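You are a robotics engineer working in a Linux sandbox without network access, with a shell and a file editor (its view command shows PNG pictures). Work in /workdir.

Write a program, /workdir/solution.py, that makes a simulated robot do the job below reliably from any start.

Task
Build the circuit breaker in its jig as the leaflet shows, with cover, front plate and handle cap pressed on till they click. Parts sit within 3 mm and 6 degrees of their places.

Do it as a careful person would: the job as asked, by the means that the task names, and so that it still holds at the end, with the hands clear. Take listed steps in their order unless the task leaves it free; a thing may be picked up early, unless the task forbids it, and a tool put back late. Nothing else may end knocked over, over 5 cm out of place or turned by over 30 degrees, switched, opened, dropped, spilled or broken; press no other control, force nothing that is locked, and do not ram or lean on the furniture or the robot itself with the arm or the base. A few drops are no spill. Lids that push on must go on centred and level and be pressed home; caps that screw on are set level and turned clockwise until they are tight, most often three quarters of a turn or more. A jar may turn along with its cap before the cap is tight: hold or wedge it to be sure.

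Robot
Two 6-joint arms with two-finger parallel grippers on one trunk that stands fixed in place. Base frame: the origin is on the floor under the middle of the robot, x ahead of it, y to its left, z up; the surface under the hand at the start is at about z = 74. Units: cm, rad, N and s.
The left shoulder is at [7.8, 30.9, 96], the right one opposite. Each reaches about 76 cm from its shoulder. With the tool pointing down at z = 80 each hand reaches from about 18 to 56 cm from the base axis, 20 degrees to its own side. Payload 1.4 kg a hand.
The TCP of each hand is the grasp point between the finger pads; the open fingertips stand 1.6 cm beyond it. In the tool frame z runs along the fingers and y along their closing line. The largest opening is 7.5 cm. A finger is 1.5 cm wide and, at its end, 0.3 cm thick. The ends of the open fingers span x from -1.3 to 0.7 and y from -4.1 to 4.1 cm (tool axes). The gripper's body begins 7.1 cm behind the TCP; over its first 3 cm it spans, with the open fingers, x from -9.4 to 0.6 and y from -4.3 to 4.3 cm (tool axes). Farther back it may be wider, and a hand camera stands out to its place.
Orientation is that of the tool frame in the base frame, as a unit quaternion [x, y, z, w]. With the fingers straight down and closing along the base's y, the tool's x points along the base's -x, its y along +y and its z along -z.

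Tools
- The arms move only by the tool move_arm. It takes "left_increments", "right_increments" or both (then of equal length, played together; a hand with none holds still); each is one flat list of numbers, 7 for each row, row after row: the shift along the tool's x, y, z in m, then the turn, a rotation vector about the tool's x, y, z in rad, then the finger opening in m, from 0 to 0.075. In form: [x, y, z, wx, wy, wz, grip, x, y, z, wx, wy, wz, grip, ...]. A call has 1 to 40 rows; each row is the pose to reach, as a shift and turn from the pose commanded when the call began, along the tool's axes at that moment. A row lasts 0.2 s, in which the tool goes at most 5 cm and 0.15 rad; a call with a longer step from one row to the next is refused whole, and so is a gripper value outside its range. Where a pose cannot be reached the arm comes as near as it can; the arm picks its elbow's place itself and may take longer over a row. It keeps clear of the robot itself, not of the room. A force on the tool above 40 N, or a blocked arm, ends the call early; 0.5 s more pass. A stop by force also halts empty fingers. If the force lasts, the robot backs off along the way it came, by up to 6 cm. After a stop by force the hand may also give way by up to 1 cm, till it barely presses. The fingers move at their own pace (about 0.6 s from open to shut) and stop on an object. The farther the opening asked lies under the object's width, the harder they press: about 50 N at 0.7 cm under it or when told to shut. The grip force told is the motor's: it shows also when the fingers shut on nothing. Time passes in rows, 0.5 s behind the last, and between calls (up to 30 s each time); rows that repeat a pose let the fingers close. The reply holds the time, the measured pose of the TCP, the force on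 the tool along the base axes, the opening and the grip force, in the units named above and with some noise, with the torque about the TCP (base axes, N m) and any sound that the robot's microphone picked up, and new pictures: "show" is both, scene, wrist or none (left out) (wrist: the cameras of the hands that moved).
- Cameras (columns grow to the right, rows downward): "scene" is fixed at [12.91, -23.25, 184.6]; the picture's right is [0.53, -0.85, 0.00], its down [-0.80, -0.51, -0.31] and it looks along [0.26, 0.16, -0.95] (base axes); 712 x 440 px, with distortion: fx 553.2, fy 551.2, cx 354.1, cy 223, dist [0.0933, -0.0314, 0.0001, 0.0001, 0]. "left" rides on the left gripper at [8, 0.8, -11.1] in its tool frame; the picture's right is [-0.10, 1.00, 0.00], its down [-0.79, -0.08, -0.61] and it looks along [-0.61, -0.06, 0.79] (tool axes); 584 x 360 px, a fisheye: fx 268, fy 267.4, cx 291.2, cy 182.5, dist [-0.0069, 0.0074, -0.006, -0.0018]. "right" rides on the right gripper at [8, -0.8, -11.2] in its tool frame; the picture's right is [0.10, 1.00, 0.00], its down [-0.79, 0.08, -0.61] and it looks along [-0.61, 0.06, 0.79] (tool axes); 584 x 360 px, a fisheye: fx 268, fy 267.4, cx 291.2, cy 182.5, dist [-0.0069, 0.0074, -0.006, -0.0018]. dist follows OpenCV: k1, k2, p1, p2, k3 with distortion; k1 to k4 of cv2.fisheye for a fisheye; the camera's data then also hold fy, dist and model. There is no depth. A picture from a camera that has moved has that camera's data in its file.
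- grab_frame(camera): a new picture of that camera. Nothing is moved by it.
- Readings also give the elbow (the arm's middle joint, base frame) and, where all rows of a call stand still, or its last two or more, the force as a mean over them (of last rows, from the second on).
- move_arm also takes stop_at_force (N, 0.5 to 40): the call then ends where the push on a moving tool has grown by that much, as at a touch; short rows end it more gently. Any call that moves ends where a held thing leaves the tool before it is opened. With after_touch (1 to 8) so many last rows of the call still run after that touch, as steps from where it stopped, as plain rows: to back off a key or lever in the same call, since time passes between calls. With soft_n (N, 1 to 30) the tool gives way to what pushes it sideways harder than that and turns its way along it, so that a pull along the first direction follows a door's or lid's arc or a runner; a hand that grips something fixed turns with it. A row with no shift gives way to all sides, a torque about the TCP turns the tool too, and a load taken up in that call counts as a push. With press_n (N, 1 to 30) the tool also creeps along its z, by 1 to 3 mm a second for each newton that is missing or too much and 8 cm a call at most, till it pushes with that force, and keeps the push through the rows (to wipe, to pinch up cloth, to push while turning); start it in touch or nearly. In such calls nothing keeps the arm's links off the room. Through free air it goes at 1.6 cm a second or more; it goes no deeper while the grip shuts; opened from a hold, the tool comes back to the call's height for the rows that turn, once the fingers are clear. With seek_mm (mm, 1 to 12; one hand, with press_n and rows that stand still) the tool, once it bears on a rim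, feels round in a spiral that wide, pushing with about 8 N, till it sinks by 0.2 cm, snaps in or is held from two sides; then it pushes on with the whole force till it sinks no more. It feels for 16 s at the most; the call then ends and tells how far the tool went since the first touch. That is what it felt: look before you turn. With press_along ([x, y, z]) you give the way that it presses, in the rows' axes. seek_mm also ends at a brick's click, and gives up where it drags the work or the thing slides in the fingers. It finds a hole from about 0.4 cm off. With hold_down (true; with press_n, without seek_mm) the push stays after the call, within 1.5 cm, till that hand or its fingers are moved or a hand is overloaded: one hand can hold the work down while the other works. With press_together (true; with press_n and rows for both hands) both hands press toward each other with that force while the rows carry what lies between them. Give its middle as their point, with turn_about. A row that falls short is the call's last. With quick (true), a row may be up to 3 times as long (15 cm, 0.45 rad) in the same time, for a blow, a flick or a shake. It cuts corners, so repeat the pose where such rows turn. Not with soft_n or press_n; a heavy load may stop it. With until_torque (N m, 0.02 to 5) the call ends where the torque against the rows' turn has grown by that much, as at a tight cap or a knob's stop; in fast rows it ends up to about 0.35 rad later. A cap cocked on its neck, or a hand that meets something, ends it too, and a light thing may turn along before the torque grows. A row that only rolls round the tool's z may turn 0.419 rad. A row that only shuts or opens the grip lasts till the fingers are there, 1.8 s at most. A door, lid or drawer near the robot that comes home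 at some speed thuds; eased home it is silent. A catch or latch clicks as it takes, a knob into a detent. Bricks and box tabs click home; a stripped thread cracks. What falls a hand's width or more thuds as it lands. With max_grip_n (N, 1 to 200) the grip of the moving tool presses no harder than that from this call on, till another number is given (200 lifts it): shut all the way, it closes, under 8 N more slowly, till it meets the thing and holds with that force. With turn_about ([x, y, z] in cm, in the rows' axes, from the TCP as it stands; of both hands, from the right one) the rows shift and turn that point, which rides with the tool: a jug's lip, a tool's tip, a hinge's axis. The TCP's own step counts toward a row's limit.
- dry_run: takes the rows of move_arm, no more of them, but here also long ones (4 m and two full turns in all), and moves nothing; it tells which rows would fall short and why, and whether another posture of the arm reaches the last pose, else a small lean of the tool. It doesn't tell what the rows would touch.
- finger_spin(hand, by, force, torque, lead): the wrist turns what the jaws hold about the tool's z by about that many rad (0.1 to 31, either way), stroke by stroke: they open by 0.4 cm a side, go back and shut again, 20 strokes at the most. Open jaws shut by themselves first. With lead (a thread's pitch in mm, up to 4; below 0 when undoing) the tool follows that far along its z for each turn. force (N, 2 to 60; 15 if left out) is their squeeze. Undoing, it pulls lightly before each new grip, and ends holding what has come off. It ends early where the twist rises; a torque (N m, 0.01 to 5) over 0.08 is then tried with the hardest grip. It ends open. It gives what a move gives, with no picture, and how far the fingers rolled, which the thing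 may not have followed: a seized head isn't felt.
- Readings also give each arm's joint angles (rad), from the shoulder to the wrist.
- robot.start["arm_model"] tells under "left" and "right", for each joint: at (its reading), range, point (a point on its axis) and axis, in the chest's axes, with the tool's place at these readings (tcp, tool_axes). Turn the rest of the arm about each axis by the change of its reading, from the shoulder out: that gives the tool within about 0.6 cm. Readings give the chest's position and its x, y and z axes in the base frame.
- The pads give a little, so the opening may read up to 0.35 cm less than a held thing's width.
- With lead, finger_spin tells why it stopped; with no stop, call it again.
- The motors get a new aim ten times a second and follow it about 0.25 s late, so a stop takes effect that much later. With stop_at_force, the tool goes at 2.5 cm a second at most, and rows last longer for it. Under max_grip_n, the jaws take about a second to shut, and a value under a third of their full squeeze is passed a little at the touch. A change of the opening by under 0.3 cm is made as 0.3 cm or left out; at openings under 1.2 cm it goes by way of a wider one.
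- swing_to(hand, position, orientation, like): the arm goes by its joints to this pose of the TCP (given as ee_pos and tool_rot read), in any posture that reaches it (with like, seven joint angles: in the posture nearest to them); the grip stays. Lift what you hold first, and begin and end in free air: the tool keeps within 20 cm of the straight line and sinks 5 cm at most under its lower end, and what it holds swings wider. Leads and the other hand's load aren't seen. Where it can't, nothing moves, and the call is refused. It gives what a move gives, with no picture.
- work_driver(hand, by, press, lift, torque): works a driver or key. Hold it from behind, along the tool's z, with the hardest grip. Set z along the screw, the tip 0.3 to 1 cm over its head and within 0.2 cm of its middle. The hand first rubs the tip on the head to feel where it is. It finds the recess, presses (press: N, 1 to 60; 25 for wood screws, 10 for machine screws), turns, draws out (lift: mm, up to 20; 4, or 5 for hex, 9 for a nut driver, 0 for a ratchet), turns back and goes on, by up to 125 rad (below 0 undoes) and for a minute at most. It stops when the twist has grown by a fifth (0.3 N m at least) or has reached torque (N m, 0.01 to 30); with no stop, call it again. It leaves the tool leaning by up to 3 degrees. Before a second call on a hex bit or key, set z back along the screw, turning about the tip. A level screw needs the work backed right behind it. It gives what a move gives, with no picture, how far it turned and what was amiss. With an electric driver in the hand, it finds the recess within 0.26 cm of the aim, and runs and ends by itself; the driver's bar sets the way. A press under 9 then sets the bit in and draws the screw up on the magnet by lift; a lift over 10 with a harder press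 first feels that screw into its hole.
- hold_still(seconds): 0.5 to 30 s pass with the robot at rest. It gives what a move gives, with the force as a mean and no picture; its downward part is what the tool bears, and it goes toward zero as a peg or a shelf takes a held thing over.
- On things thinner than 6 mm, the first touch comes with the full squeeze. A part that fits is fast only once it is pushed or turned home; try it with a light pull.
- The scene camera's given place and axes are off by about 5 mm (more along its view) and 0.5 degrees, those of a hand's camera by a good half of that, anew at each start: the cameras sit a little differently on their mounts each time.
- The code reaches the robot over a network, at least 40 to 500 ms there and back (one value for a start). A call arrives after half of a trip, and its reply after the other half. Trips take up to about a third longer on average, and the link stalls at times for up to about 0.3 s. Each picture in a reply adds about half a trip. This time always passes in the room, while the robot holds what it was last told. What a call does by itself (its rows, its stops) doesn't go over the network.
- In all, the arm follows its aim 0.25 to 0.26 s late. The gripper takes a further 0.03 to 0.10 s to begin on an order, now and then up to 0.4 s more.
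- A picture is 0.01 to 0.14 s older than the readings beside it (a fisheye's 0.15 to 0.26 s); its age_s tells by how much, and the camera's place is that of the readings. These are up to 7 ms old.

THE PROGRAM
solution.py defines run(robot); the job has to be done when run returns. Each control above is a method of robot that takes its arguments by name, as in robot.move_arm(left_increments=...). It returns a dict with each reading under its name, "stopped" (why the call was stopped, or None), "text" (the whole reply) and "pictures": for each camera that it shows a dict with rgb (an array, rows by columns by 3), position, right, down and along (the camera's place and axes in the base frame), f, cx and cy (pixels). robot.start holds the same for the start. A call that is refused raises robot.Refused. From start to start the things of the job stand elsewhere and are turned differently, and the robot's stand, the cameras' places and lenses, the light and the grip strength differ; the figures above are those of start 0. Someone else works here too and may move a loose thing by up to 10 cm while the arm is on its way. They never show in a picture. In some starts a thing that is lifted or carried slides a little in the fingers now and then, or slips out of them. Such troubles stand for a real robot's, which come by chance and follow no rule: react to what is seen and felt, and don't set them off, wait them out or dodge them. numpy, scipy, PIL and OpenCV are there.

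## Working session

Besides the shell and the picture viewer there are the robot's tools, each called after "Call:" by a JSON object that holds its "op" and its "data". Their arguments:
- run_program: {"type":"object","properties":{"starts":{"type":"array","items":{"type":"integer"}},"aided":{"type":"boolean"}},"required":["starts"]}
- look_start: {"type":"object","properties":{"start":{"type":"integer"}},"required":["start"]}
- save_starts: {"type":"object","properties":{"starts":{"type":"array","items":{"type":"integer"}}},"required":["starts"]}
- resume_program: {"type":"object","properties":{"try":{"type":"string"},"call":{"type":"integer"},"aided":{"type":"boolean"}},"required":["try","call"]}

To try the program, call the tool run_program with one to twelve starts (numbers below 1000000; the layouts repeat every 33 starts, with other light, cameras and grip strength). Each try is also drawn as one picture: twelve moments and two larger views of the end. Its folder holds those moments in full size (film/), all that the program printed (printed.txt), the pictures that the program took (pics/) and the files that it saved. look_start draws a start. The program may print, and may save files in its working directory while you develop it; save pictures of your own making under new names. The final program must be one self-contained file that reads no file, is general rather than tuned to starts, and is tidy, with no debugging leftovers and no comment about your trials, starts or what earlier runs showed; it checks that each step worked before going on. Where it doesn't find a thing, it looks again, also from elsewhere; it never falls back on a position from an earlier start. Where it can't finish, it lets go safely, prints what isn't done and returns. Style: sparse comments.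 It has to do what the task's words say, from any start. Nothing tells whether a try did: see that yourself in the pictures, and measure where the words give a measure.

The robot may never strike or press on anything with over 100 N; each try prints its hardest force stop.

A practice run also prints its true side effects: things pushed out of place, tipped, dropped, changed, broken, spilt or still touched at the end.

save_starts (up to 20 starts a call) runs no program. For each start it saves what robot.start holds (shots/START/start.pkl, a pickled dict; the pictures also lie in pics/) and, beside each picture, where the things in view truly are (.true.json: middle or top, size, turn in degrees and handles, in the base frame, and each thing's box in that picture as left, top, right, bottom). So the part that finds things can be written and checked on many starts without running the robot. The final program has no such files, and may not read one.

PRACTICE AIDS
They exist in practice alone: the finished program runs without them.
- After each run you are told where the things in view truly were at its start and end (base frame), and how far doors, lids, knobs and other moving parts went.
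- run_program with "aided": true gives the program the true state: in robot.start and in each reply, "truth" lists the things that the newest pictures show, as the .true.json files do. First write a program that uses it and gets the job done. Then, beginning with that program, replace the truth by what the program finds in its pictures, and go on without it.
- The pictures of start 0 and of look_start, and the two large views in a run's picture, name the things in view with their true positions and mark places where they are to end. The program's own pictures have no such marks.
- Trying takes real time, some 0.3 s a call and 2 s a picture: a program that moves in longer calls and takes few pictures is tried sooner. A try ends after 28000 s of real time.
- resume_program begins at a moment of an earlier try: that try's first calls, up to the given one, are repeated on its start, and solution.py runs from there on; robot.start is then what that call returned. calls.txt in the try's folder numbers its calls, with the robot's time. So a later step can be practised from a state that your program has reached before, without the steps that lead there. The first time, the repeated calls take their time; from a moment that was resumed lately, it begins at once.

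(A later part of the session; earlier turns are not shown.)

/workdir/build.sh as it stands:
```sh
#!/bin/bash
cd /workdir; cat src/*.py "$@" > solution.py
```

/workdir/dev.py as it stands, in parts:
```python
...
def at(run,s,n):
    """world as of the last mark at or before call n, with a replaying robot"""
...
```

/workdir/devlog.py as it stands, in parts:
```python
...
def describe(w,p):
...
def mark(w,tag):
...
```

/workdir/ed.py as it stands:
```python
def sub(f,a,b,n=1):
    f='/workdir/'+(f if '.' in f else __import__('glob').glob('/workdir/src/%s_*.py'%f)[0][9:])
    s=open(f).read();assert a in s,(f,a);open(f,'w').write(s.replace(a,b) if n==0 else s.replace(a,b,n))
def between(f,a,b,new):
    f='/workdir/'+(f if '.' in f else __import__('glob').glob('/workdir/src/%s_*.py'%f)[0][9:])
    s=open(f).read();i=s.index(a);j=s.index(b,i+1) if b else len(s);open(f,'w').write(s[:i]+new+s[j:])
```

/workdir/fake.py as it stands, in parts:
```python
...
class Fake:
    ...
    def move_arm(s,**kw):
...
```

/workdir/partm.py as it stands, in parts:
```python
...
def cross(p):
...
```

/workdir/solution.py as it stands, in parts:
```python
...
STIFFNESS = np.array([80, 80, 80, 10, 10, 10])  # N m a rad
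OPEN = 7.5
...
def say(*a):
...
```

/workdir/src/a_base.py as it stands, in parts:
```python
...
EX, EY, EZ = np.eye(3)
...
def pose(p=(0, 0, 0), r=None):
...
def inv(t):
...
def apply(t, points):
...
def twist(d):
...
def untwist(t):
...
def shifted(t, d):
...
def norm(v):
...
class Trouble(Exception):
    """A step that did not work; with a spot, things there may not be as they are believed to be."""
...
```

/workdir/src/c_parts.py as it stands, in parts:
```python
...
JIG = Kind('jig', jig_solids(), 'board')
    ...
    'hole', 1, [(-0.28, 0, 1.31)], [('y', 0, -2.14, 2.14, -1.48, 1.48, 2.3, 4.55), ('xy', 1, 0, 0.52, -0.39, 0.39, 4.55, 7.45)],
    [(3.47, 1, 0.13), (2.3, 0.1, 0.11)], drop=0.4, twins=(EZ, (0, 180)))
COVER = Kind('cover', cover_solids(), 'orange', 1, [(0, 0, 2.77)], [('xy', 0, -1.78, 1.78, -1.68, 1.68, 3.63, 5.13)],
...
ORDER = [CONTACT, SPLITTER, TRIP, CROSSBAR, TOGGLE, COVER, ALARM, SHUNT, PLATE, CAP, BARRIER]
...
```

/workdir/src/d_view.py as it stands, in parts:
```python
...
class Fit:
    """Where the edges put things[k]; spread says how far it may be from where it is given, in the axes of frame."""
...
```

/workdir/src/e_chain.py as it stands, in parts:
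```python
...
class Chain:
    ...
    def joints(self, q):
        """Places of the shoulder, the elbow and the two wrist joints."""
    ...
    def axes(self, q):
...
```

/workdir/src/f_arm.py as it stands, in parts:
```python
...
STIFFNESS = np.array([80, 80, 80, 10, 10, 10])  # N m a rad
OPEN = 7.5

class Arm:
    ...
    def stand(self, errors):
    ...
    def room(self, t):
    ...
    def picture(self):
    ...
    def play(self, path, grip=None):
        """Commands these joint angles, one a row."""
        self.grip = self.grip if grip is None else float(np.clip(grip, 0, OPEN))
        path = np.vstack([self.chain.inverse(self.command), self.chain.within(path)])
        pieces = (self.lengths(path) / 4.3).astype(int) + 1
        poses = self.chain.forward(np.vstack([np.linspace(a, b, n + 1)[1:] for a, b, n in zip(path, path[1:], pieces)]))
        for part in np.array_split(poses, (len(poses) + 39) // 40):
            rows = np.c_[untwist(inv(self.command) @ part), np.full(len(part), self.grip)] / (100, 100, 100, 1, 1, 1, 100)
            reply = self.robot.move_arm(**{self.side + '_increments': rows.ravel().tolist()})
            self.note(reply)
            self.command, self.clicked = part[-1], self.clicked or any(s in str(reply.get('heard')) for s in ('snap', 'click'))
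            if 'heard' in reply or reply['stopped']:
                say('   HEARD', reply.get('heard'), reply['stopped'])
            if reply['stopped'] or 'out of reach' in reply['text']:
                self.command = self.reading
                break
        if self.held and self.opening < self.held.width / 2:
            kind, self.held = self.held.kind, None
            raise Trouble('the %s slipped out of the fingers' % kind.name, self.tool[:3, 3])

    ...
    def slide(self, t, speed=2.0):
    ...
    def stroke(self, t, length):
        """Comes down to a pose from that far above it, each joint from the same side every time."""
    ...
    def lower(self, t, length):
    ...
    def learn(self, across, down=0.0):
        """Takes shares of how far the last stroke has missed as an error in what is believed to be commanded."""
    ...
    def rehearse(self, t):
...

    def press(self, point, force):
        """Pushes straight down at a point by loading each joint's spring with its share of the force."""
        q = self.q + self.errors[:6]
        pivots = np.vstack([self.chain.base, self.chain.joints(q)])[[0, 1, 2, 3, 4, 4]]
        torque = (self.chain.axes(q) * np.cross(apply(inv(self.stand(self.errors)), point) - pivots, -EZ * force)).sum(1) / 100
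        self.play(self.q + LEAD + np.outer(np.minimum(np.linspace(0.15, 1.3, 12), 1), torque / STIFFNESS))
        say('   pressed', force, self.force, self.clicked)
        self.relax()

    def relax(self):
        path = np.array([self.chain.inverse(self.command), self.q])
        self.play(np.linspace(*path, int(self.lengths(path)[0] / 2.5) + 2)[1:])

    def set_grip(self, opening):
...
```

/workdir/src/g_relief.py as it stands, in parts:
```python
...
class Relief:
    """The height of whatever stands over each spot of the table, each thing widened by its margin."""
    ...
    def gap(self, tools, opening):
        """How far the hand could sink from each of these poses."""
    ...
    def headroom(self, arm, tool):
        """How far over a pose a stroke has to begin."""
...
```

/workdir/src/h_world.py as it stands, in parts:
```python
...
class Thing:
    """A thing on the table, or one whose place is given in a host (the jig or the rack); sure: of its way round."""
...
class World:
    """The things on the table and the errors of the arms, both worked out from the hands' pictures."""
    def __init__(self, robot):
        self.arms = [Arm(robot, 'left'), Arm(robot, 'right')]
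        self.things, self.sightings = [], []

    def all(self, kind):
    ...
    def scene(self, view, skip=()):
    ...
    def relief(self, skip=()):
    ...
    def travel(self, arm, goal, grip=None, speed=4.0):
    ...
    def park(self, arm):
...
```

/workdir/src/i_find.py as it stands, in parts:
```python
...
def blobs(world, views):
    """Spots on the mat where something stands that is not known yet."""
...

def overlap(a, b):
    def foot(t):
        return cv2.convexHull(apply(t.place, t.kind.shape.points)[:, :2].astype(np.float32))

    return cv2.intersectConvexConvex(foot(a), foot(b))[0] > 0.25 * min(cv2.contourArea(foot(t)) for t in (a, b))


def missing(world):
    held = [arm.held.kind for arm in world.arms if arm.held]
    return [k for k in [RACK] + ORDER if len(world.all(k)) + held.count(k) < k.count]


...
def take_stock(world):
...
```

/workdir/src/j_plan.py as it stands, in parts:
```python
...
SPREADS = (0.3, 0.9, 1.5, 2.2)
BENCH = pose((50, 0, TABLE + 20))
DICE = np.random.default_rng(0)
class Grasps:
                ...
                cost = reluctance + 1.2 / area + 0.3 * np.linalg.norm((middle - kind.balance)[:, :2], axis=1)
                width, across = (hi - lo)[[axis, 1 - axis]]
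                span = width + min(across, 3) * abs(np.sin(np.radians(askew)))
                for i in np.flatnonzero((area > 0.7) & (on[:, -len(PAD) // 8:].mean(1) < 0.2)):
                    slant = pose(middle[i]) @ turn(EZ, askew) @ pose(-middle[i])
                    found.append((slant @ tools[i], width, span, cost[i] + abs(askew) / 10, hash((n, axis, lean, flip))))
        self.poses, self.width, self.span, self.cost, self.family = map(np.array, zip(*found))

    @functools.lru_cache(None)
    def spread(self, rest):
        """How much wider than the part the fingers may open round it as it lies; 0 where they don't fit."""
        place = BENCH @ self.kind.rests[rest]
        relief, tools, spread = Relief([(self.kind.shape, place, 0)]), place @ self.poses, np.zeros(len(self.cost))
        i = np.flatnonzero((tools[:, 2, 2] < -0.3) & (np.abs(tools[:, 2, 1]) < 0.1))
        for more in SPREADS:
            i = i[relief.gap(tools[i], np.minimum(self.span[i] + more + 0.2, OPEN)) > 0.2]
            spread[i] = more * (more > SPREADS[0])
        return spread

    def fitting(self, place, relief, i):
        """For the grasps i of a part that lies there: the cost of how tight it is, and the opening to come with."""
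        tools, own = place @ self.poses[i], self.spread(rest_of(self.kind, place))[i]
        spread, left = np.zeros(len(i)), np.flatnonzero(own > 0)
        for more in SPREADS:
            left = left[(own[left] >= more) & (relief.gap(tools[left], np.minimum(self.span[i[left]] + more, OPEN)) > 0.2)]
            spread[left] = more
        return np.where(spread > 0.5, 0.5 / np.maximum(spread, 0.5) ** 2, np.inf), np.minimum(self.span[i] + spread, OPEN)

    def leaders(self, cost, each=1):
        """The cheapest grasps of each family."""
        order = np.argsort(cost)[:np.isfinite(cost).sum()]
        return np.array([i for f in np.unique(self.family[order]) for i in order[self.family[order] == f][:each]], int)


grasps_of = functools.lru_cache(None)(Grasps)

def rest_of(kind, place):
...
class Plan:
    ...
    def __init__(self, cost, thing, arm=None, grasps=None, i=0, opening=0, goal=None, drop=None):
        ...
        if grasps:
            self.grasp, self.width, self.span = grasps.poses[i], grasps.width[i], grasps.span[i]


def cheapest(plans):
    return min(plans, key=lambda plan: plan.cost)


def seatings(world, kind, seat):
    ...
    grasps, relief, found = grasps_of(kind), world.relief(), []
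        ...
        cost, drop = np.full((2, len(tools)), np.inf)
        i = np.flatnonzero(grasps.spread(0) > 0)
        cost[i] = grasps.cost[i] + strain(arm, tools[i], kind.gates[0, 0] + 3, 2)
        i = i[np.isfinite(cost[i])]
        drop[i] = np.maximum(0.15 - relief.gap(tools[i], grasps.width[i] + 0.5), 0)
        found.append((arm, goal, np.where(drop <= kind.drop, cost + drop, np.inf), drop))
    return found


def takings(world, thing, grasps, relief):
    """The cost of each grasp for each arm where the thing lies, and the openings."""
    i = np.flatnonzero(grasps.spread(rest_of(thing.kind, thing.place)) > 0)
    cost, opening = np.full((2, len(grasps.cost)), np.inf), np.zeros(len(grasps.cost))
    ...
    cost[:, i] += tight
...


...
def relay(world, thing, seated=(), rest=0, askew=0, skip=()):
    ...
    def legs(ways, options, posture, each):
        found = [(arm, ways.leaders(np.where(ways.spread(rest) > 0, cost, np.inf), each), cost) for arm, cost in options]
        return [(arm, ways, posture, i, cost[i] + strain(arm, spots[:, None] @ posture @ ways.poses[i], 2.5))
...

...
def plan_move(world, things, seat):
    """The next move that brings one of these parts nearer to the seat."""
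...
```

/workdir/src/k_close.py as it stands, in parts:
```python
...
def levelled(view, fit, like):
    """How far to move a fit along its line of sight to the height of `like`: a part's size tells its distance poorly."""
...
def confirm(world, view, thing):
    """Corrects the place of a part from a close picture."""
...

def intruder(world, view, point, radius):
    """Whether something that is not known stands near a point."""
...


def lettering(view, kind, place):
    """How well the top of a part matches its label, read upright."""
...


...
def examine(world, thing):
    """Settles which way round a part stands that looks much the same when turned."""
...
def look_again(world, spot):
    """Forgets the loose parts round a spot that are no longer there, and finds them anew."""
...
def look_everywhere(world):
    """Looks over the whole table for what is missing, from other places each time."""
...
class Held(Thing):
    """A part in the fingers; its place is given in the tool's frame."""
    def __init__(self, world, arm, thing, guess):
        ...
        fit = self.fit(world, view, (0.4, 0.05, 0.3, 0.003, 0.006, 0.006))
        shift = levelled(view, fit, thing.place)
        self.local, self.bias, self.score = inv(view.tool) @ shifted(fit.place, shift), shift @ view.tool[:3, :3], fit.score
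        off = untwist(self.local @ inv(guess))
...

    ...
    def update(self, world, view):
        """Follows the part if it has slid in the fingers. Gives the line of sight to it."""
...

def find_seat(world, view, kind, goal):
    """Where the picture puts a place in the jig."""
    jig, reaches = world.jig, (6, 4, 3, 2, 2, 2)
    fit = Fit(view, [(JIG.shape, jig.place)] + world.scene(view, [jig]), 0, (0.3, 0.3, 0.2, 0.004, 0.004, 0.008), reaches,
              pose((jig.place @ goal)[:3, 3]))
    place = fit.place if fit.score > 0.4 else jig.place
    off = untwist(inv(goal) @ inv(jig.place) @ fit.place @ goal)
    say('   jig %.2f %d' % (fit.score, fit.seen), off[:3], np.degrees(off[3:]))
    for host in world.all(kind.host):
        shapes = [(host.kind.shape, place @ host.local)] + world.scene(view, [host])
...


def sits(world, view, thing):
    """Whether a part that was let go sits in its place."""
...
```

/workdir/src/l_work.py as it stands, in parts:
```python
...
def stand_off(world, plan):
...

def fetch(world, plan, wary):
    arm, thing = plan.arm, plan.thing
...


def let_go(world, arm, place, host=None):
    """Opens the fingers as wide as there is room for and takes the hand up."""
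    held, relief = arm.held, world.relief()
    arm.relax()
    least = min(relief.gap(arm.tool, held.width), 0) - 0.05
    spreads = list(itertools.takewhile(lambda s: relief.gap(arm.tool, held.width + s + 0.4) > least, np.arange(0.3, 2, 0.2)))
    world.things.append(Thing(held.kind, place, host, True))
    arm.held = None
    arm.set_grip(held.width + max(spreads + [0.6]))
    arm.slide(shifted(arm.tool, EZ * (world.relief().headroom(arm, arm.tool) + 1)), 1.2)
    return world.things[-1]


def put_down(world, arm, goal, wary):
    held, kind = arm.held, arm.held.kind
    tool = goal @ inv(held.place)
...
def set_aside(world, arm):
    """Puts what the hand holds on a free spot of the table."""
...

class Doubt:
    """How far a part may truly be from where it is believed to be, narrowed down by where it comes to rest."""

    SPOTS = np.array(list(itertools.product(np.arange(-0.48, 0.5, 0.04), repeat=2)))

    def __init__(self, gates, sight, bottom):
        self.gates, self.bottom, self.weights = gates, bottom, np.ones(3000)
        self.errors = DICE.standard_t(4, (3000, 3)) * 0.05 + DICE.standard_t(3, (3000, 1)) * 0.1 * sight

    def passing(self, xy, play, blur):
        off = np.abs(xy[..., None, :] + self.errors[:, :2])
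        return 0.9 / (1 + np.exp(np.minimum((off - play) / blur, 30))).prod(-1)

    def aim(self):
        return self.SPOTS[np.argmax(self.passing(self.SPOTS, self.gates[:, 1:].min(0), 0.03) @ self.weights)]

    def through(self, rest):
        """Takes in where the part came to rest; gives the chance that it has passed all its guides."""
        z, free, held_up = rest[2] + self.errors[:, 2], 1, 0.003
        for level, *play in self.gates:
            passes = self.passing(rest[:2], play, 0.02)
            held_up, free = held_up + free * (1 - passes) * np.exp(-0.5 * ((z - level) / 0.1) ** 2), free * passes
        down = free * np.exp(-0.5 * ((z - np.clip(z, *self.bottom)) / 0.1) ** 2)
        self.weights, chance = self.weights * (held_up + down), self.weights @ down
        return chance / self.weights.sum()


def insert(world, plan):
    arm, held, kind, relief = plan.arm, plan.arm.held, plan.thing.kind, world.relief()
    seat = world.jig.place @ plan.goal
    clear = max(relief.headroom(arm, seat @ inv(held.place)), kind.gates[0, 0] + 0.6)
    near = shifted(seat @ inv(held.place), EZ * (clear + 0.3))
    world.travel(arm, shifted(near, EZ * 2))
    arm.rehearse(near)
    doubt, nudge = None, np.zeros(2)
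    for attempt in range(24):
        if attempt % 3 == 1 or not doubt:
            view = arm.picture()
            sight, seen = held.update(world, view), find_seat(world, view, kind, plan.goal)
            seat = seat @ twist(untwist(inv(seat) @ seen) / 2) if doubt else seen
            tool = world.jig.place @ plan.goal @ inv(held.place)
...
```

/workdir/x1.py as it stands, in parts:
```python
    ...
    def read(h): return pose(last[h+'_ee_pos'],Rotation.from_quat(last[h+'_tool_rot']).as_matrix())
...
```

```bash
cd /workdir && sed -n 1,400p runs/015_start26/say.txt | cut -c1-170 | tail -150
```

```text
271    examine toggle mechanism [12.213 10.507]
271 toggle mechanism [-0.28  0.    1.31] togg [35. 33.] Ly10/10=1.4
274    sight 0.75+0.72 [ 0.052 -0.176  0.069] 0.4
274 TROUBLE something stands next to the toggle mechanism
280    still there? handle cap [39.865 17.62  74.65 ] 2.03
280    still there? toggle mechanism [34.943 33.025 77.724] 1.50
280    looked again; missing []
280 MARK toggle mechanism 1
282    sight 0.83+0.73 [-0.008 -0.058  0.006] -0.4
282    sight 0.69+0.66 [ 0.055 -0.08  -0.048] -0.6
282    examine toggle mechanism [12.489 10.803]
282 toggle mechanism [-0.28  0.    1.31] togg [35. 33.] Ly10/10=1.4
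285    sight 0.71+0.69 [-0.031 -0.067 -0.005] -0.4
286    at [0.097 0.047 0.169] [-0.103 -0.221 -0.225] [1.3 1.4 1.1]
287    grip 2.92 of 2.96
288    held 0.58 [-0.198 -0.025 -0.015] [0.034 0.033 0.345] bias -0.10
291    hand 0.70 [-0.023 -0.008 -0.005] [ 0.034 -0.194 -0.043] moved 0.03
291    jig 0.61 796 [-0.065 -0.213 -0.077] [ 0.389  0.141 -0.184]
291 TROUBLE the toggle mechanism sits badly in the fingers
291 MARK toggle mechanism 2
294    hand 0.74 [ 0.08   0.01  -0.144] [-0.178  0.626  0.064] moved 0.02
295    down [-0.132 -0.012 -0.032] [-1.6  0.8  7. ]
298 toggle mechanism [-0.28  0.    1.31] togg [29.  5.] Ly10/10=1.3
301    sight 0.81+0.69 [-0.057  0.169 -0.04 ] 0.3
302    at [ 0.033 -0.113  0.156] [-0.051  0.126  0.114] [ 0.3 -0.1  0.9]
303    grip 2.92 of 2.96
304    held 0.66 [-0.272 -0.055  0.032] [-0.07   0.062 -0.611] bias 0.08
307    hand 0.73 [-0.071 -0.01   0.114] [-0.165  1.19  -0.049] moved 0.07
307    jig 0.60 810 [-0.036 -0.187 -0.061] [ 0.407  0.07  -0.085]
307 TROUBLE the toggle mechanism sits badly in the fingers
307 MARK toggle mechanism 3
310    hand 0.78 [-0.052  0.004  0.058] [-0.101 -1.57   0.064] moved 0.07
311    down [ 0.167 -0.04  -0.007] [-0.2  0.   4.1]
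314 toggle mechanism [-0.28  0.    1.31] togg [40.  5.] Ry10/10d0.1=1.1
318    sight 0.59+0.69 [-0.056  0.095  0.07 ] 0.6
319    at [-0.152  0.044 -0.106] [ 0.038 -0.197 -0.1  ] [-1.   0.4  0.4]
320    grip 2.90 of 2.96
321    held 0.71 [ 0.05  -0.029 -0.013] [0.008 0.172 0.246] bias 0.02
324    hand 0.80 [0.103 0.    0.249] [ 0.05  -1.098 -0.116] moved 0.20
324    jig 0.61 511 [ 0.045 -0.153 -0.105] [ 0.281  0.242 -0.143]
325    peck [-0. -0.] [-0.112 -0.087  2.536] [ 0.075  0.198 -0.126] 2.57 [-0.4  0.7  0.7] False
326    peck [-0. -0.] [ 0.007 -0.062  1.47 ] [ 0.073  0.203 -0.126] 1.40 [ 0.3  0.6 -0.3] False
327    peck [-0. -0.] [-0.096 -0.092  0.175] [ 0.06   0.21  -0.012] -0.90 [0.4 1.3 6.1] False
327    through 0.98 drop 0.10
327    end [-0.096 -0.092  0.175]
331    jig 0.65 520 [ 0.126 -0.132  0.006] [ 0.221  0.129 -0.171]
331    sits 0.79 [-0.048 -0.051 -0.006] [-0.308  1.791  0.409] by size 0.09
331 MARK cover 0
331 cover [0.   0.   2.77] cove [ 29. -26.] Rx0/0=0.9
334    sight 1.19+0.84 [-0.02  -0.173  0.098] -0.1
335    at [ 0.008 -0.067 -0.085] [0.069 0.012 0.157] [-0.1  1.7  2.1]
336    grip 3.55 of 3.56
337    held 0.75 [ 0.043 -0.056 -0.066] [ 0.01   0.126 -0.009] bias 0.15
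340    hand 0.82 [0.    0.001 0.   ] [ 0.013  0.05  -0.005] moved 0.00
340    jig 0.71 335 [ 0.21  -0.198 -0.092] [-0.049  0.073 -0.123]
341    peck [-0. -0.] [-0.007 -0.115  1.32 ] [-0.232  0.131  0.212] 1.20 [-1.3 -0.7  0.1] False
342    peck [-0. -0.] [-0.054 -0.084  0.232] [0.091 0.143 0.21 ] 0.00 [-2.2 -1.4 -0.1] False
343    peck [-0. -0.] [ 0.016 -0.045  0.023] [0.09  0.142 0.131] -0.90 [0.2 2.3 6. ] False
343    through 0.99 drop 0.00
344    pressed [-2.9  0.6 26.1] []
346    hand 0.88 [-0.002  0.002  0.007] [ 0.136  0.07  -0.015] moved 0.01
346    jig 0.74 401 [ 0.112 -0.227 -0.055] [ 0.145  0.103 -0.017]
347    peck [-0. -0.] [-0.49   0.462  1.188] [0.83  1.284 0.387] 1.20 [3.4 4.7 4.6] False
348    peck [-0. -0.] [-0.496  0.45   1.116] [0.831 1.123 0.468] 0.00 [4.1 6.1 8.7] False
348    through 0.00 drop 0.00
349    peck [-0. -0.] [-0.41   0.366  1.184] [0.914 1.69  0.297] 1.20 [2.5 3.2 3.8] False
350    peck [-0. -0.] [-0.422  0.337  1.124] [0.835 1.608 0.382] 0.00 [3.4 4.4 7.9] False
350    through 0.00 drop 0.00
351    peck [-0.08  0.08] [-0.392  0.318  1.183] [0.836 1.608 0.461] 1.20 [5.  4.8 3.8] False
352    peck [-0.08  0.08] [-0.396  0.315  1.122] [0.918 1.53  0.461] 0.00 [2.8 3.9 8.3] False
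352    through 0.00 drop 0.00
353    hand 0.85 [0.025 0.001 0.016] [ 0.26  -1.305  0.029] moved 0.06
353    jig 0.27 420 [ 0.079 -0.049 -0.051] [-0.096 -0.084  1.279]
354    peck [-0.08  0.08] [-0.102  0.345  1.147] [1.069 1.179 0.246] 1.20 [2.4 1.5 2.6] False
355    peck [-0.08  0.08] [-0.117  0.372  1.085] [1.068 1.018 0.249] 0.00 [4.4 4.4 8.9] False
355    through 0.00 drop 0.00
356    peck [-0.08  0.08] [-0.141  0.286  1.161] [0.662 1.413 0.406] 1.20 [1.6 1.4 3.7] False
357    peck [-0.08  0.08] [-0.133  0.299  1.096] [0.826 1.094 0.412] 0.00 [4.2 4.5 8.9] False
357    through 0.00 drop 0.00
358    peck [-0.08  0.08] [-0.2    0.258  1.158] [0.989 1.258 0.328] 1.20 [2.  2.1 3.4] False
359    peck [-0.08  0.08] [-0.19   0.269  1.104] [1.236 1.024 0.41 ] 0.00 [3. 4. 8.] False
359    through 0.00 drop 0.00
360    hand 0.87 [0.004 0.003 0.023] [ 0.074 -0.532  0.03 ] moved 0.02
360    jig 0.22 436 [ 0.148  0.035 -0.052] [-0.    -0.031  0.216]
361    peck [-0.08  0.08] [0.03  0.204 1.144] [1.192 1.161 0.211] 1.20 [3.  3.2 3.7] False
362    peck [-0.08  0.08] [0.047 0.231 1.103] [1.273 1.083 0.212] 0.00 [4.4 4.7 8.7] False
362    through 0.00 drop 0.00
363    peck [-0.08  0.08] [-0.006  0.233  1.151] [1.109 0.917 0.217] 1.20 [3.9 5.4 3.6] False
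364    peck [-0.08  0.08] [-0.003  0.247  1.079] [1.273 0.76  0.219] 0.00 [4.5 6.  8.3] False
364    through 0.00 drop 0.00
365    peck [-0.08  0.08] [-0.719 -0.244  0.779] [0.444 2.511 0.024] 1.20 [ 3.3  4.1 -1. ] False
366    peck [-0.08  0.08] [-0.712 -0.199  0.688] [0.526 2.434 0.108] 0.00 [5.4 4.1 6.1] False
366    through 0.00 drop 0.00
367    hand 0.86 [-0.026  0.002  0.019] [-0.281  0.683  0.11 ] moved 0.04
367    jig 0.60 422 [ 0.241 -0.252 -0.082] [-0.307  0.078 -0.336]
368    peck [-0.08  0.08] [-0.592 -0.118  0.811] [0.581 2.479 0.384] 1.20 [5.7 5.5 2. ] False
369    peck [-0.08  0.08] [-0.608 -0.14   0.758] [0.583 2.317 0.465] 0.00 [6.9 7.2 8. ] False
369    through 0.00 drop 0.00
370    peck [-0.08  0.08] [-0.653 -0.03   0.77 ] [0.495 2.395 0.386] 1.20 [5.7 4.  2.5] False
371    peck [-0.08  0.08] [-0.624 -0.089  0.71 ] [0.498 2.396 0.386] 0.00 [6.2 5.4 7.4] False
371    through 0.00 drop 0.00
372    peck [-0.08  0.08] [0.11  0.325 1.125] [1.083 0.879 0.327] 1.20 [-2.5  0.9  0.7] False
373    peck [-0.08  0.08] [0.049 0.049 0.654] [0.844 0.631 0.171] 0.00 [-1.7  0.1  3.3] False
373    through 0.00 drop 0.00
374    hand 0.87 [ 0.086 -0.005  0.067] [ 0.569 -4.482  0.322] moved 0.18
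374    jig 0.15 357 [ 0.215  0.18  -0.109] [-0.037  0.002 -0.34 ]
375    peck [-0.08  0.08] [-0.33   0.21   1.212] [1.056 1.958 0.419] 1.20 [5.6 4.3 5.1] False
376    peck [-0.08  0.08] [-0.306  0.21   1.126] [1.305 1.562 0.436] 0.00 [4.4 6.1 8.5] False
376    through 0.00 drop 0.00
377    peck [-0.08  0.08] [-0.077  0.309  1.218] [1.137 1.711 0.189] 1.20 [2.2 3.4 2.3] False
378    peck [-0.08  0.08] [-0.051  0.272  1.167] [0.976 1.546 0.199] 0.00 [4.7 5.4 8.7] False
378    through 0.00 drop 0.00
379    peck [-0.08  0.08] [-0.153  0.211  1.227] [1.471 1.729 0.427] 1.20 [5.5 5.9 4.2] False
380    peck [-0.08  0.08] [-0.159  0.22   1.144] [1.388 1.482 0.36 ] 0.00 [5.7 5.4 9.7] False
380    through 0.00 drop 0.00
381    hand 0.86 [0.005 0.006 0.084] [-0.147 -1.71   0.076] moved 0.07
381    jig 0.29 442 [ 0.054 -0.037 -0.079] [-0.142 -0.022  1.461]
382    peck [-0.08  0.08] [0.028 0.182 1.221] [1.563 1.47  0.015] 1.20 [4.6 5.4 4.4] False
383    peck [-0.08  0.08] [0.008 0.231 1.171] [1.561 1.469 0.015] 0.00 [4.9 4.9 8.8] False
383    through 0.00 drop 0.00
384    peck [-0.08  0.08] [-0.119  0.171  1.247] [1.231 1.781 0.   ] 1.20 [5.3 5.8 4. ] False
385    peck [-0.08  0.08] [-0.103  0.146  1.151] [1.317 1.381 0.022] 0.00 [4.2 6.6 9.1] False
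385    through 0.00 drop 0.00
386    peck [-0.08  0.08] [-0.113  0.129  1.235] [1.315 1.703 0.004] 1.20 [4.9 4.7 3.9] False
387    peck [-0.08  0.08] [-0.123  0.107  1.148] [1.646 1.229 0.028] 0.00 [3.5 4.1 8.2] False
387    through 0.00 drop 0.00
388    hand 0.84 [-0.021 -0.001  0.102] [-0.262 -1.34  -0.068] moved 0.06
388    jig 0.46 469 [ 0.189 -0.339 -0.093] [ 0.056 -0.089 -0.071]
389    peck [-0.08  0.08] [-0.006 -0.085  0.786] [1.03  0.917 0.178] 1.20 [-2.  -1.1 -0.5] False
390    peck [-0.08  0.08] [ 0.102 -0.056  0.682] [0.953 0.513 0.204] 0.00 [-0.2  1.6  5.4] False
390    through 0.00 drop 0.00
391    peck [-0.08  0.08] [-0.823 -0.245  1.31 ] [0.754 3.079 0.045] 1.20 [4.2 4.6 3.4] False
392    peck [-0.08  0.08] [-0.813 -0.283  1.275] [0.595 2.752 0.066] 0.00 [ 4.7  6.2 10. ] False
392    through 0.00 drop 0.00
393    peck [-0.08  0.08] [-0.443  0.177  1.335] [1.247 2.457 0.242] 1.20 [5.9 6.4 5.3] False
394    peck [-0.08  0.08] [-0.42   0.161  1.252] [1.413 2.301 0.251] 0.00 [ 4.8  5.7 10.2] False
394    through 0.00 drop 0.00
395    hand 0.78 [ 0.009 -0.008  0.16 ] [-0.345 -3.696 -0.05 ] moved 0.14
395    jig 0.49 499 [ 0.208 -0.319 -0.079] [ 0.137 -0.075 -0.086]
396    peck [-0.08  0.08] [-0.035  0.298  1.327] [ 1.707  1.681 -0.103] 1.20 [5.3 6.9 5. ] False
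397    peck [-0.08  0.08] [-0.043  0.301  1.254] [ 1.876  1.531 -0.012] 0.00 [4.6 6.3 9. ] False
397    through 0.00 drop 0.00
398    peck [-0.08  0.08] [-0.183  0.236  1.339] [1.708 1.865 0.206] 1.20 [4.7 4.9 4.8] False
399    peck [-0.08  0.08] [-0.175  0.254  1.274] [1.63  1.461 0.241] 0.00 [5.4 6.6 9.9] False
399    through 0.00 drop 0.00
399 TROUBLE the cover does not go in
399 MARK cover 1
404    hand 0.73 [-0.047 -0.012  0.155] [-0.249 -1.222 -0.094] moved 0.05
405    down [0.276 2.057 3.024] [ 0.9  1.2 -2.5]
405 TROUBLE the spot for the cover is not free
```

```bash
cd /workdir && ./py <<'E'
from ed import *
between('f','    def press(self','    def relax','''    def press(self, point, forces=(20, 29, 36)):
        """Pushes straight down at a point, harder each time till it clicks: each joint's spring is loaded with its share."""
        q = self.q + self.errors[:6]
        pivots = np.vstack([self.chain.base, self.chain.joints(q)])[[0, 1, 2, 3, 4, 4]]
        levers = (self.chain.axes(q) * np.cross(apply(inv(self.stand(self.errors)), point) - pivots, -EZ)).sum(1) / 100
        start, load, gain = self.q + LEAD, 3, 1
        for force in forces:
            self.play(start + np.outer(np.r_[np.linspace(load, force * gain, 7), [force * gain] * 3], levers / STIFFNESS))
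            say('   pressed', force, self.force, self.clicked)
            if self.clicked:
                break
            load, gain = force * gain, np.clip(gain * force / max(norm(self.force), 1), 0.7, 1.3)
        self.relax()

''')
sub('f',"""            reply = self.robot.move_arm(**{self.side + '_increments': rows.ravel().tolist()})
""","""            try:
                reply = self.robot.move_arm(**{self.side + '_increments': rows.ravel().tolist()})
            except self.robot.Refused as refusal:
                raise Trouble('a move was refused: %s' % refusal)
""")
sub('c',"[(3.47, 1, 0.13), (2.3, 0.1, 0.11)], drop=0.4","[(4.25, 0.55, 0.5), (3.47, 1, 0.13), (2.3, 0.1, 0.11)], drop=0.4")
# planner margins
between('j','    @functools.lru_cache(None)\n    def spread','    def leaders','''    @functools.lru_cache(None)
    def lying(self, rest):
        """How much wider than the part the fingers may open round it as it lies (0: they don't fit), and the gap under them."""
        place = BENCH @ self.kind.rests[rest]
        relief, tools, (spread, gap) = Relief([(self.kind.shape, place, 0)]), place @ self.poses, np.zeros((2, len(self.cost)))
        i = np.flatnonzero((tools[:, 2, 2] < -0.3) & (np.abs(tools[:, 2, 1]) < 0.1))
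        gap[i] = relief.gap(tools[i], np.minimum(self.span[i] + SPREADS[0] + 0.2, OPEN))
        i = np.flatnonzero(gap > 0.2)
        for more in SPREADS[1:]:
            i = i[relief.gap(tools[i], np.minimum(self.span[i] + more + 0.2, OPEN)) > 0.2]
            spread[i] = more
        return spread, gap

    def usable(self, rest):
        return self.lying(rest)[0] > 0

    def fitting(self, place, relief, i):
        """For the grasps i of a part that lies there: the cost of how tight it is, and the opening to come with."""
        tools, (own, gap) = place @ self.poses[i], self.lying(rest_of(self.kind, place))
        spread, left = np.zeros(len(i)), np.flatnonzero(own[i] > 0)
        for more in SPREADS:
            left = left[(own[i[left]] >= more) & (relief.gap(tools[left], np.minimum(self.span[i[left]] + more, OPEN)) > 0.2)]
            spread[left] = more
        cost = np.where(spread > 0.5, 0.5 / np.maximum(spread, 0.5) ** 2, np.inf) + 2 * np.maximum(0.6 - gap[i], 0)
        return cost, np.minimum(self.span[i] + spread, OPEN)

''')
sub('j','np.flatnonzero(grasps.spread(0) > 0)','np.flatnonzero(grasps.usable(0))')
sub('j','np.flatnonzero(grasps.spread(rest_of(thing.kind, thing.place)) > 0)','np.flatnonzero(grasps.usable(rest_of(thing.kind, thing.place)))')
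sub('j','ways.spread(rest) > 0','ways.usable(rest)')
sub('j',"""        drop[i] = np.maximum(0.15 - relief.gap(tools[i], grasps.width[i] + 0.5), 0)
""","""        drop[i] = np.maximum(0.15 - relief.gap(tools[i], grasps.width[i] + 0.5), 0)
        i = i[drop[i] <= kind.drop]
        worst = np.minimum(*[relief.gap(tools[i] @ pose(EX * s), grasps.width[i] + 0.5) for s in (-0.25, 0.25)])
        cost[i] += 2 * np.clip(0.4 - worst - kind.drop, 0, 0.6)
""")
sub('j',"""            self.grasp, self.width, self.span = grasps.poses[i], grasps.width[i], grasps.span[i]
""","""            self.grasp, self.width, self.span = grasps.poses[i], grasps.width[i], grasps.span[i]
            self.grasps, self.family = grasps, grasps.family[i]

    def shun(self):
        self.grasps.cost[self.grasps.family == self.family] += 0.6
""")
# close looks
sub('k',"""        shift = levelled(view, fit, thing.place)
        self.local""","""        shift = 0.6 * levelled(view, fit, thing.place)
        self.local""")
between('k','def intruder','def lettering','''def intruder(world, view, point, radius, own=None):
    """Whether something that is not known stands near a point."""
    spots = [spot for spot in blobs(world, [view]) if norm((spot - point)[:2]) < radius]
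    return any(not own or cv2.pointPolygonTest(footprint(own), tuple(spot[:2]), True) < -1 for spot in spots)


''')
between('i','def overlap','def missing','''def footprint(thing):
    return cv2.convexHull(apply(thing.place, thing.kind.shape.points)[:, :2].astype(np.float32))


def overlap(a, b):
    return cv2.intersectConvexConvex(footprint(a), footprint(b))[0] > 0.25 * min(cv2.contourArea(footprint(t)) for t in (a, b))


''')
between('k','def find_seat','    place = fit.place if fit.score > 0.4 else jig.place','''def find_seat(world, view, kind, goal):
    """Where the picture puts a place in the jig."""
    jig, reaches = world.jig, (6, 4, 3, 2, 2, 2)
    shapes, frame = [(JIG.shape, jig.place)] + world.scene(view, [jig]), pose((jig.place @ goal)[:3, 3])
    fit = Fit(view, shapes, 0, (0.3, 0.3, 0.2, 0.004, 0.004, 0.008), reaches, frame)
    if fit.score < 0.6:
        fit = max([fit] + [Fit(view, shapes, 0, (0.6, 0.6, 0.3, 0.006, 0.006, 0.012), reaches, frame, shifted(jig.place, 0.45 * d))
                           for d in (EX, -EX, EY, -EY)], key=lambda f: f.score)
''')
E
grep -n "find_seat" -A22 src/k_close.py | sed -n 1,30p; grep -h " jig 0" runs/015_*/say.txt | awk '{print $3}' | sort | uniq -c | tr '\n' ' '
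```

```text
147:def find_seat(world, view, kind, goal):
148-    """Where the picture puts a place in the jig."""
149-    jig, reaches = world.jig, (6, 4, 3, 2, 2, 2)
150-    shapes, frame = [(JIG.shape, jig.place)] + world.scene(view, [jig]), pose((jig.place @ goal)[:3, 3])
151-    fit = Fit(view, shapes, 0, (0.3, 0.3, 0.2, 0.004, 0.004, 0.008), reaches, frame)
152-    if fit.score < 0.6:
153-        fit = max([fit] + [Fit(view, shapes, 0, (0.6, 0.6, 0.3, 0.006, 0.006, 0.012), reaches, frame, shifted(jig.place, 0.45 * d))
154-                           for d in (EX, -EX, EY, -EY)], key=lambda f: f.score)
155-    place = fit.place if fit.score > 0.4 else jig.place
156-    off = untwist(inv(goal) @ inv(jig.place) @ fit.place @ goal)
157-    say('   jig %.2f %d' % (fit.score, fit.seen), off[:3], np.degrees(off[3:]))
158-    for host in world.all(kind.host):
159-        shapes = [(host.kind.shape, place @ host.local)] + world.scene(view, [host])
160-        fit = Fit(view, shapes, 0, (0.06, 0.06, 0.002, 0.0002, 0.0002, 0.01), reaches[2:])
161-        off = untwist(inv(place @ host.kind.seats[0]) @ fit.place)
162-        say('   host %.2f %d' % (fit.score, fit.seen), off[:3], np.degrees(off[3:]))
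163-        place = (fit.place if fit.score > 0.4 else place @ host.local) @ inv(host.kind.seats[0])
164-    return place @ goal
165-
166-
167-def sits(world, view, thing):
168-    """Whether a part that was let go sits in its place."""
169:    seat, shape = find_seat(world, view, thing.kind, thing.local), thing.kind.shape
170-    fit = Fit(view, [(shape, seat)] + world.scene(view, [thing]), 0, (0.3, 0.3, 0.3, 0.05, 0.05, 0.05), (8, 6, 4, 3, 2, 2))
171-    place = shifted(fit.place, levelled(view, fit, seat))
172-    off = untwist(inv(seat) @ place)
173-    say('   sits %.2f' % fit.score, off[:3], np.degrees(off[3:]), 'by size %.2f' % (fit.place - place)[2, 3])
174-    good = fit.score > 0.45 and norm(apply(place, fit.focus) - apply(seat, fit.focus)) < 0.3 and norm(off[3:]) < 0.09
175-    if good:
176-        thing.local = thing.local @ twist(np.clip(off, -0.12, 0.12) * (1, 1, 0, 0, 0, 1))
      1 0.15       1 0.22       1 0.27       1 0.29       1 0.34       1 0.35       1 0.38       1 0.39       1 0.43       2 0.44       1 0.46       1 0.48       1 0.49       1 0.58       8 0.60       3 0.61       2 0.63       2 0.64       3 0.65       4 0.66       2 0.69       3 0.70       3 0.71       7 0.72      10 0.73       9 0.74       7 0.75       8 0.76      10 0.77       7 0.78       9 0.79       5 0.80       5 0.81       5 0.82       4 0.83       1 0.84 
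```

```bash
cd /workdir && ./py <<'E'
from ed import *
between('l','def fetch','def let_go','''def grab(world, plan):
    arm, thing = plan.arm, plan.thing
    tool = thing.place @ plan.grasp
    for allowed in (0.3, 0.45, 0.6):
        arm.stroke(tool, world.relief().headroom(arm, tool))
        off = untwist(inv(tool) @ arm.tool)
        say('   at', off[:3], np.degrees(off[3:]), arm.force)
        if arm.tool[2, 3] < tool[2, 3] + 0.8 and norm(arm.learn(0.7, 0.7)) < allowed:
            break
    else:
        raise Trouble('the fingers do not get down round the %s' % thing.kind.name, thing.middle)
    arm.set_grip(0)
    say('   grip %.2f of %.2f' % (arm.opening, plan.width))
    if not max(plan.width - 0.4, plan.width / 3) < arm.opening < plan.span + 0.3:
        arm.set_grip(plan.opening)
        raise Trouble('the fingers missed the %s' % thing.kind.name, thing.middle)
    world.things.remove(thing)
    arm.held = Held(world, arm, thing, inv(plan.grasp @ twist(untwist(inv(tool) @ arm.tool) * (1, 0, 1, 0, 1, 0))))


def fetch(world, plan, wary):
    arm, thing = plan.arm, plan.thing
    near = stand_off(world, plan)
    world.travel(arm, shifted(near, EZ * 2), plan.opening)
    arm.rehearse(near)
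    view = arm.picture()
    confirm(world, view, thing)
    if wary and intruder(world, view, (thing.place @ plan.grasp)[:3, 3], 7, thing):
        raise Trouble('something stands next to the %s' % thing.kind.name, thing.middle)
    grab(world, plan)


''')
between('l','def let_go','def put_down','''def let_go(world, arm, place, host=None):
    """Opens the fingers as wide as there is room for and takes the hand up. Gives the part and the pose that it was let go at."""
    held, relief = arm.held, world.relief()
    arm.relax()
    tool = arm.tool
    least = min(relief.gap(tool, held.width), 0) - 0.05
    spreads = list(itertools.takewhile(lambda s: relief.gap(tool, held.width + s + 0.4) > least, np.arange(0.3, 2, 0.2)))
    world.things.append(Thing(held.kind, place, host, True))
    arm.held = None
    arm.set_grip(held.width + max(spreads + [0.6]))
    arm.slide(shifted(arm.tool, EZ * (world.relief().headroom(arm, arm.tool) + 1)), 1.2)
    return world.things[-1], tool


''')
between('l','class Doubt',None,'''class Doubt:
    """How far a part may truly be from where it is believed to be, narrowed down by where it comes to rest."""

    SPOTS = np.array(list(itertools.product(np.arange(-0.48, 0.5, 0.04), repeat=2)))

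    def __init__(self, sight):
        self.errors = DICE.standard_t(4, (3000, 3)) * 0.05 + DICE.standard_t(3, (3000, 1)) * 0.1 * sight
        self.short, self.weights = 0.4 * DICE.random(3000) ** 4, np.ones(3000)

    def passing(self, xy, play, blur):
        off = np.abs(xy[..., None, :] + self.errors[:, :2])
        return 0.9 / (1 + np.exp(np.minimum((off - play) / blur, 30))).prod(-1)

    def aim(self, gates):
        return self.SPOTS[np.argmax(self.passing(self.SPOTS, gates[:, 1:].min(0), 0.03) @ self.weights)]

    def through(self, rest, gates, lowest, highest):
        """Takes in where the part came to rest; gives the chance that it has passed these guides."""
        z, free, held_up = rest[2] + self.errors[:, 2], 1, 0.003
        for level, *play in gates:
            passes = self.passing(rest[:2], play, 0.02)
            held_up, free = held_up + free * (1 - passes) * np.exp(-0.5 * ((z - level) / 0.1) ** 2), free * passes
        down = free * np.exp(-0.5 * ((z - np.clip(z, lowest, highest + self.short)) / 0.1) ** 2)
        self.weights, chance = self.weights * (held_up + down), self.weights @ down
        return chance / self.weights.sum()


def peck(arm, seat, top, levels):
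    """Lowers the held part over its seat from level to level, till it is held up. Gives where it has got to."""
    for k, z in enumerate(levels):
        tool = shifted(seat @ inv(arm.held.place), EZ * z)
        if k:
            arm.lower(tool, levels[k - 1] - z)
        else:
            arm.stroke(tool, top - z)
            arm.learn(0.3)
        off = untwist(inv(seat) @ arm.tool @ arm.held.place)
        say('   peck', off[:3], np.degrees(off[3:]), '%.2f' % z, arm.force, arm.clicked)
        if off[2] > z + 0.5:
            break
    return off[:3]


def feel_in(world, plan):
    """Brings the held part down into its seat, a little aside each time that it comes to rest on a rim."""
    arm, held, kind, relief = plan.arm, plan.arm.held, plan.thing.kind, world.relief()
    seat, doubt, arm.clicked = world.jig.place @ plan.goal, None, False
    top = max(relief.headroom(arm, seat @ inv(held.place)), kind.gates[0, 0] + 0.6)
    near = shifted(seat @ inv(held.place), EZ * (top + 0.3))
    world.travel(arm, shifted(near, EZ * 2))
    arm.rehearse(near)
    for attempt in range(24):
        if attempt % 3 == 1 or not doubt:
            view = arm.picture()
            sight, seen = held.update(world, view), find_seat(world, view, kind, plan.goal)
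            seat, doubt = (seat @ twist(untwist(inv(seat) @ seen) / 2), doubt) if doubt else (seen, Doubt(sight @ seen[:3, :3]))
            tool = world.jig.place @ plan.goal @ inv(held.place)
            drop = max(0.1 - relief.gap(tool, held.width + 0.5), 0)
            if drop > kind.drop + 0.3 or arm.room(tool) < -0.1:
                raise Trouble('the %s sits badly in the fingers' % kind.name)
            floor = drop - 0.3 if drop > 0.3 else -0.9
            gates = kind.gates[kind.gates[:, 0] > min(floor + 0.25, kind.gates[0, 0] - 0.01)]
        aim = doubt.aim(gates)
        rest = peck(arm, seat @ pose((*aim, 0)), top, sorted({max(z - 0.9, floor) for z in (*gates[:, 0], 0)}, reverse=True))
        chance = doubt.through(rest + (*aim, 0), gates, -9 if drop else 0, max(drop, 0.3 * kind.clicks))
        say('   aim', aim, 'through %.2f drop %.2f' % (chance, drop))
        if chance > 0.9 or arm.clicked and kind.clicks:
            return
    raise Trouble('the %s does not go in' % kind.name)


def push(world, arm, tool, width, forces):
    """Presses with the fingertips on the top of a part, over where they held it."""
    opening, back = arm.grip, arm.tool
    arm.set_grip(width - 1.1)
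    arm.stroke(shifted(tool, -EZ * (world.relief().gap(tool, arm.grip) + 0.4)), 2.4)
    arm.press(apply(arm.tool, (0.1, 0, 1.6)), forces)
    arm.slide(back, 1.2)
    arm.set_grip(opening)


def insert(world, plan):
    arm, kind = plan.arm, plan.thing.kind
    for again in (True, True, False):
        feel_in(world, plan)
        if kind.clicks and not arm.clicked:
            arm.press(apply(arm.tool @ arm.held.place, kind.shape.centre), FIRM)
        say('   end', untwist(inv(world.jig.place @ plan.goal) @ arm.tool @ arm.held.place)[:3])
        thing, tool = let_go(world, arm, plan.goal, world.jig)
        for _ in range(2):
            if arm.clicked if kind.clicks else sits(world, arm.picture(), thing):
                if kind.clicks: sits(world, arm.picture(), thing)
                return
            say('   DOES NOT SIT')
            push(world, arm, tool, plan.width, FIRM if kind.clicks else (8,))
        if sits(world, arm.picture(), thing) or arm.clicked and kind.clicks:
            break
        if again:
            plan.thing, plan.grasp, plan.opening = thing, inv(thing.place) @ tool, arm.grip
            grab(world, plan)
    else:
        world.doubts.append('the %s may not sit right' % kind.name)
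    if kind.clicks and not arm.clicked:
        world.doubts.append('the %s was not heard to click' % kind.name)


def filled(world, kind, seat):
    return any(t.host is world.jig and norm(t.middle - apply(world.jig.place @ seat, kind.shape.centre)) < 1 for t in world.all(kind))


def empty_hands(world):
    for arm in world.arms:
        if arm.held:
            set_aside(world, arm)


def next_move(world, kind, seat):
    things = [t for t in world.all(kind) if t.host is not world.jig]
    if not things:
        look_everywhere(world)
        raise Trouble('no %s is to be seen' % kind.name)
    for thing in things:
        if not thing.sure:
            examine(world, thing)
    return plan_move(world, things, seat)


def install(world, kind, seat):
    """Brings a part of this kind to its seat, by way of other spots on the table where need be."""
    troubles, spot = 0, None
    for _ in range(16):
        if filled(world, kind, seat):
            return
        mark(world, (kind.name, troubles))
        plan = None
        try:
            empty_hands(world)
            if spot is not None:
                spot = look_again(world, spot)
            plan = next_move(world, kind, seat)
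            say(kind.name, seat[:3, 3], describe(world, plan))
            fetch(world, plan, troubles < 2)
            if plan.drop is None:
                put_down(world, plan.arm, plan.goal, troubles < 2)
            else:
                insert(world, plan)
        except Trouble as trouble:
            say('TROUBLE', trouble)
            troubles, spot = troubles + 1, trouble.spot
            if troubles > 6:
                raise
            if plan:
                plan.shun()
    raise Trouble('the %s cannot be brought to its place' % kind.name)


def clear_away(world):
    for _ in range(4):
        try:
            empty_hands(world)
            for arm in world.arms:
                world.park(arm)
            return
        except Trouble as trouble:
            print('While clearing away:', trouble)


def run(robot):
    world = World(robot)
    steps = [(kind, seat) for kind in ORDER for seat in kind.seats]
    try:
        take_stock(world)
        while steps:
            install(world, *steps[0])
            steps.pop(0)
    except Trouble as trouble:
        print('Stopped: %s. Not fitted: %s.' % (trouble, ', '.join(kind.name for kind, _ in steps)))
    clear_away(world)
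    if world.doubts:
        print('Not sure: %s.' % '; '.join(world.doubts))
    elif not steps:
        print('The circuit breaker is built.')
''')
sub('f',"def press(self, point, forces=(20, 29, 36)):","def press(self, point, forces):")
sub('f',"OPEN = 7.5","OPEN, FIRM = 7.5, (20, 29, 36)")
sub('h',"self.things, self.sightings = [], []","self.things, self.sightings, self.doubts = [], [], []")
E
cat fake.py | head -60; time python t6.py 15 26
```

```text
from dev import *
SLIDING*=0
class Fake:
    class Refused(Exception): pass
    def __init__(s,n):
        s.start=start(n);s.r={k:v for k,v in s.start.items() if k!='pictures'};s.n=0
        s.T={h:pose(s.r[h+'_ee_pos'],Rotation.from_quat(s.r[h+'_tool_rot']).as_matrix()) for h in('left','right')}
        s.M={h:inv(s.T[h])@View(s.start['pictures'][h]).told for h in s.T}
    def move_arm(s,**kw):
        for h in s.T:
            if h+'_increments' in kw:
                R=np.reshape(kw[h+'_increments'],(-1,7));assert len(R)<=40;P=np.eye(4)
                for r in R:
                    Q=pose(r[:3]*100,rot(r[3:6]));d=untwist(inv(P)@Q);P=Q;assert norm(d[:3])<5 and norm(d[3:])<.15,d
                s.T[h]=s.T[h]@Q;s.r[h+'_ee_pos']=s.T[h][:3,3];s.r[h+'_tool_rot']=Rotation.from_matrix(s.T[h][:3,:3]).as_quat();s.r[h+'_opening']=r[6]*100
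                print(h,len(R),s.T[h][:3,3],round(tilt(s.T[h])))
        s.r['stopped']=None;return s.r
    def grab_frame(s,camera):
        p=dict(s.start['pictures'][camera]);C=s.T[camera]@s.M[camera];p.update(position=C[:3,3],right=C[:3,0],down=C[:3,1],along=C[:3,2]);return dict(pictures={camera:p})
if __name__=='__main__':
  for n in (0,13):
    w=World(Fake(n));w.things.append(Thing(JIG,pose((55,-20,74)) if n else pose((40,-5,74))))
    sight_jig.__code__=(lambda *a:None).__code__
    survey(w)
26 [ 39. -10.] 37 s fixe Rx10/10=1.3 Rx0/0=1.4 Rx10/10=2.0 | spli Ry0/0=0.6 Lx10/10d0.3=2.6 Rx20/20d0.1=2.7 | trip Ry0/0=0.6 Ry0/0d1.0=2.3 Rx0/0=2.8 | cont Rx0/0=1.7 | togg Ly20/20=1.5 | cove Rx0/0=1.2 | alar Rx10/10d0.2=2.4 | shun Rx0/0d0.1=1.5 | fron Rx0/0=1.5 | hand Ly45/31>ha=3.5 Rx0/0=0.7 | phas Ly30/30=2.3 Ry35/35=2.9 Ly0/0=0.6 Ly0/0=0.6
15 [ 39. -15.] 41 s fixe Rx10/10=1.5 Ly0/0>fi=2.9 Rx10/10=1.3 Lx0/0>fi=3.0 Rx10/10=1.4 | spli Ry0/0=0.7 Rx10/10d0.1=2.4 Ly35/35>sp=4.4 Rx0/0d0.3=2.1 | trip Ry0/0=0.6 Rx0/0=2.6 Ry10/10d1.0=2.6 | cont Rx10/10=1.7 | togg Ly10/10=1.4 | cove Rx0/0=1.2 | alar Ry10/10>al=2.8 Rx0/0d0.1=1.3 | shun Rx0/0d0.1=1.4 | fron Rx0/0=1.2 | hand Ly30/30=3.2 | phas Ry30/30=2.0 Ry30/30=2.1 Ly0/0=0.7 Ly0/0=0.7
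real	0m41.856s
user	1m6.963s
sys	0m10.200s
```

```bash
cd /workdir && ./py <<'E'
from ed import *
sub('l',"""            empty_hands(world)
            if spot is not None:
                spot = look_again(world, spot)
            plan =""","""            if spot is not None:
                look_again(world, spot)
                spot = None
            empty_hands(world)
            plan =""")
E
./build.sh devlog.py && python -c "import ast;ast.parse(open('solution.py').read())"
```

```text
(no output)
```

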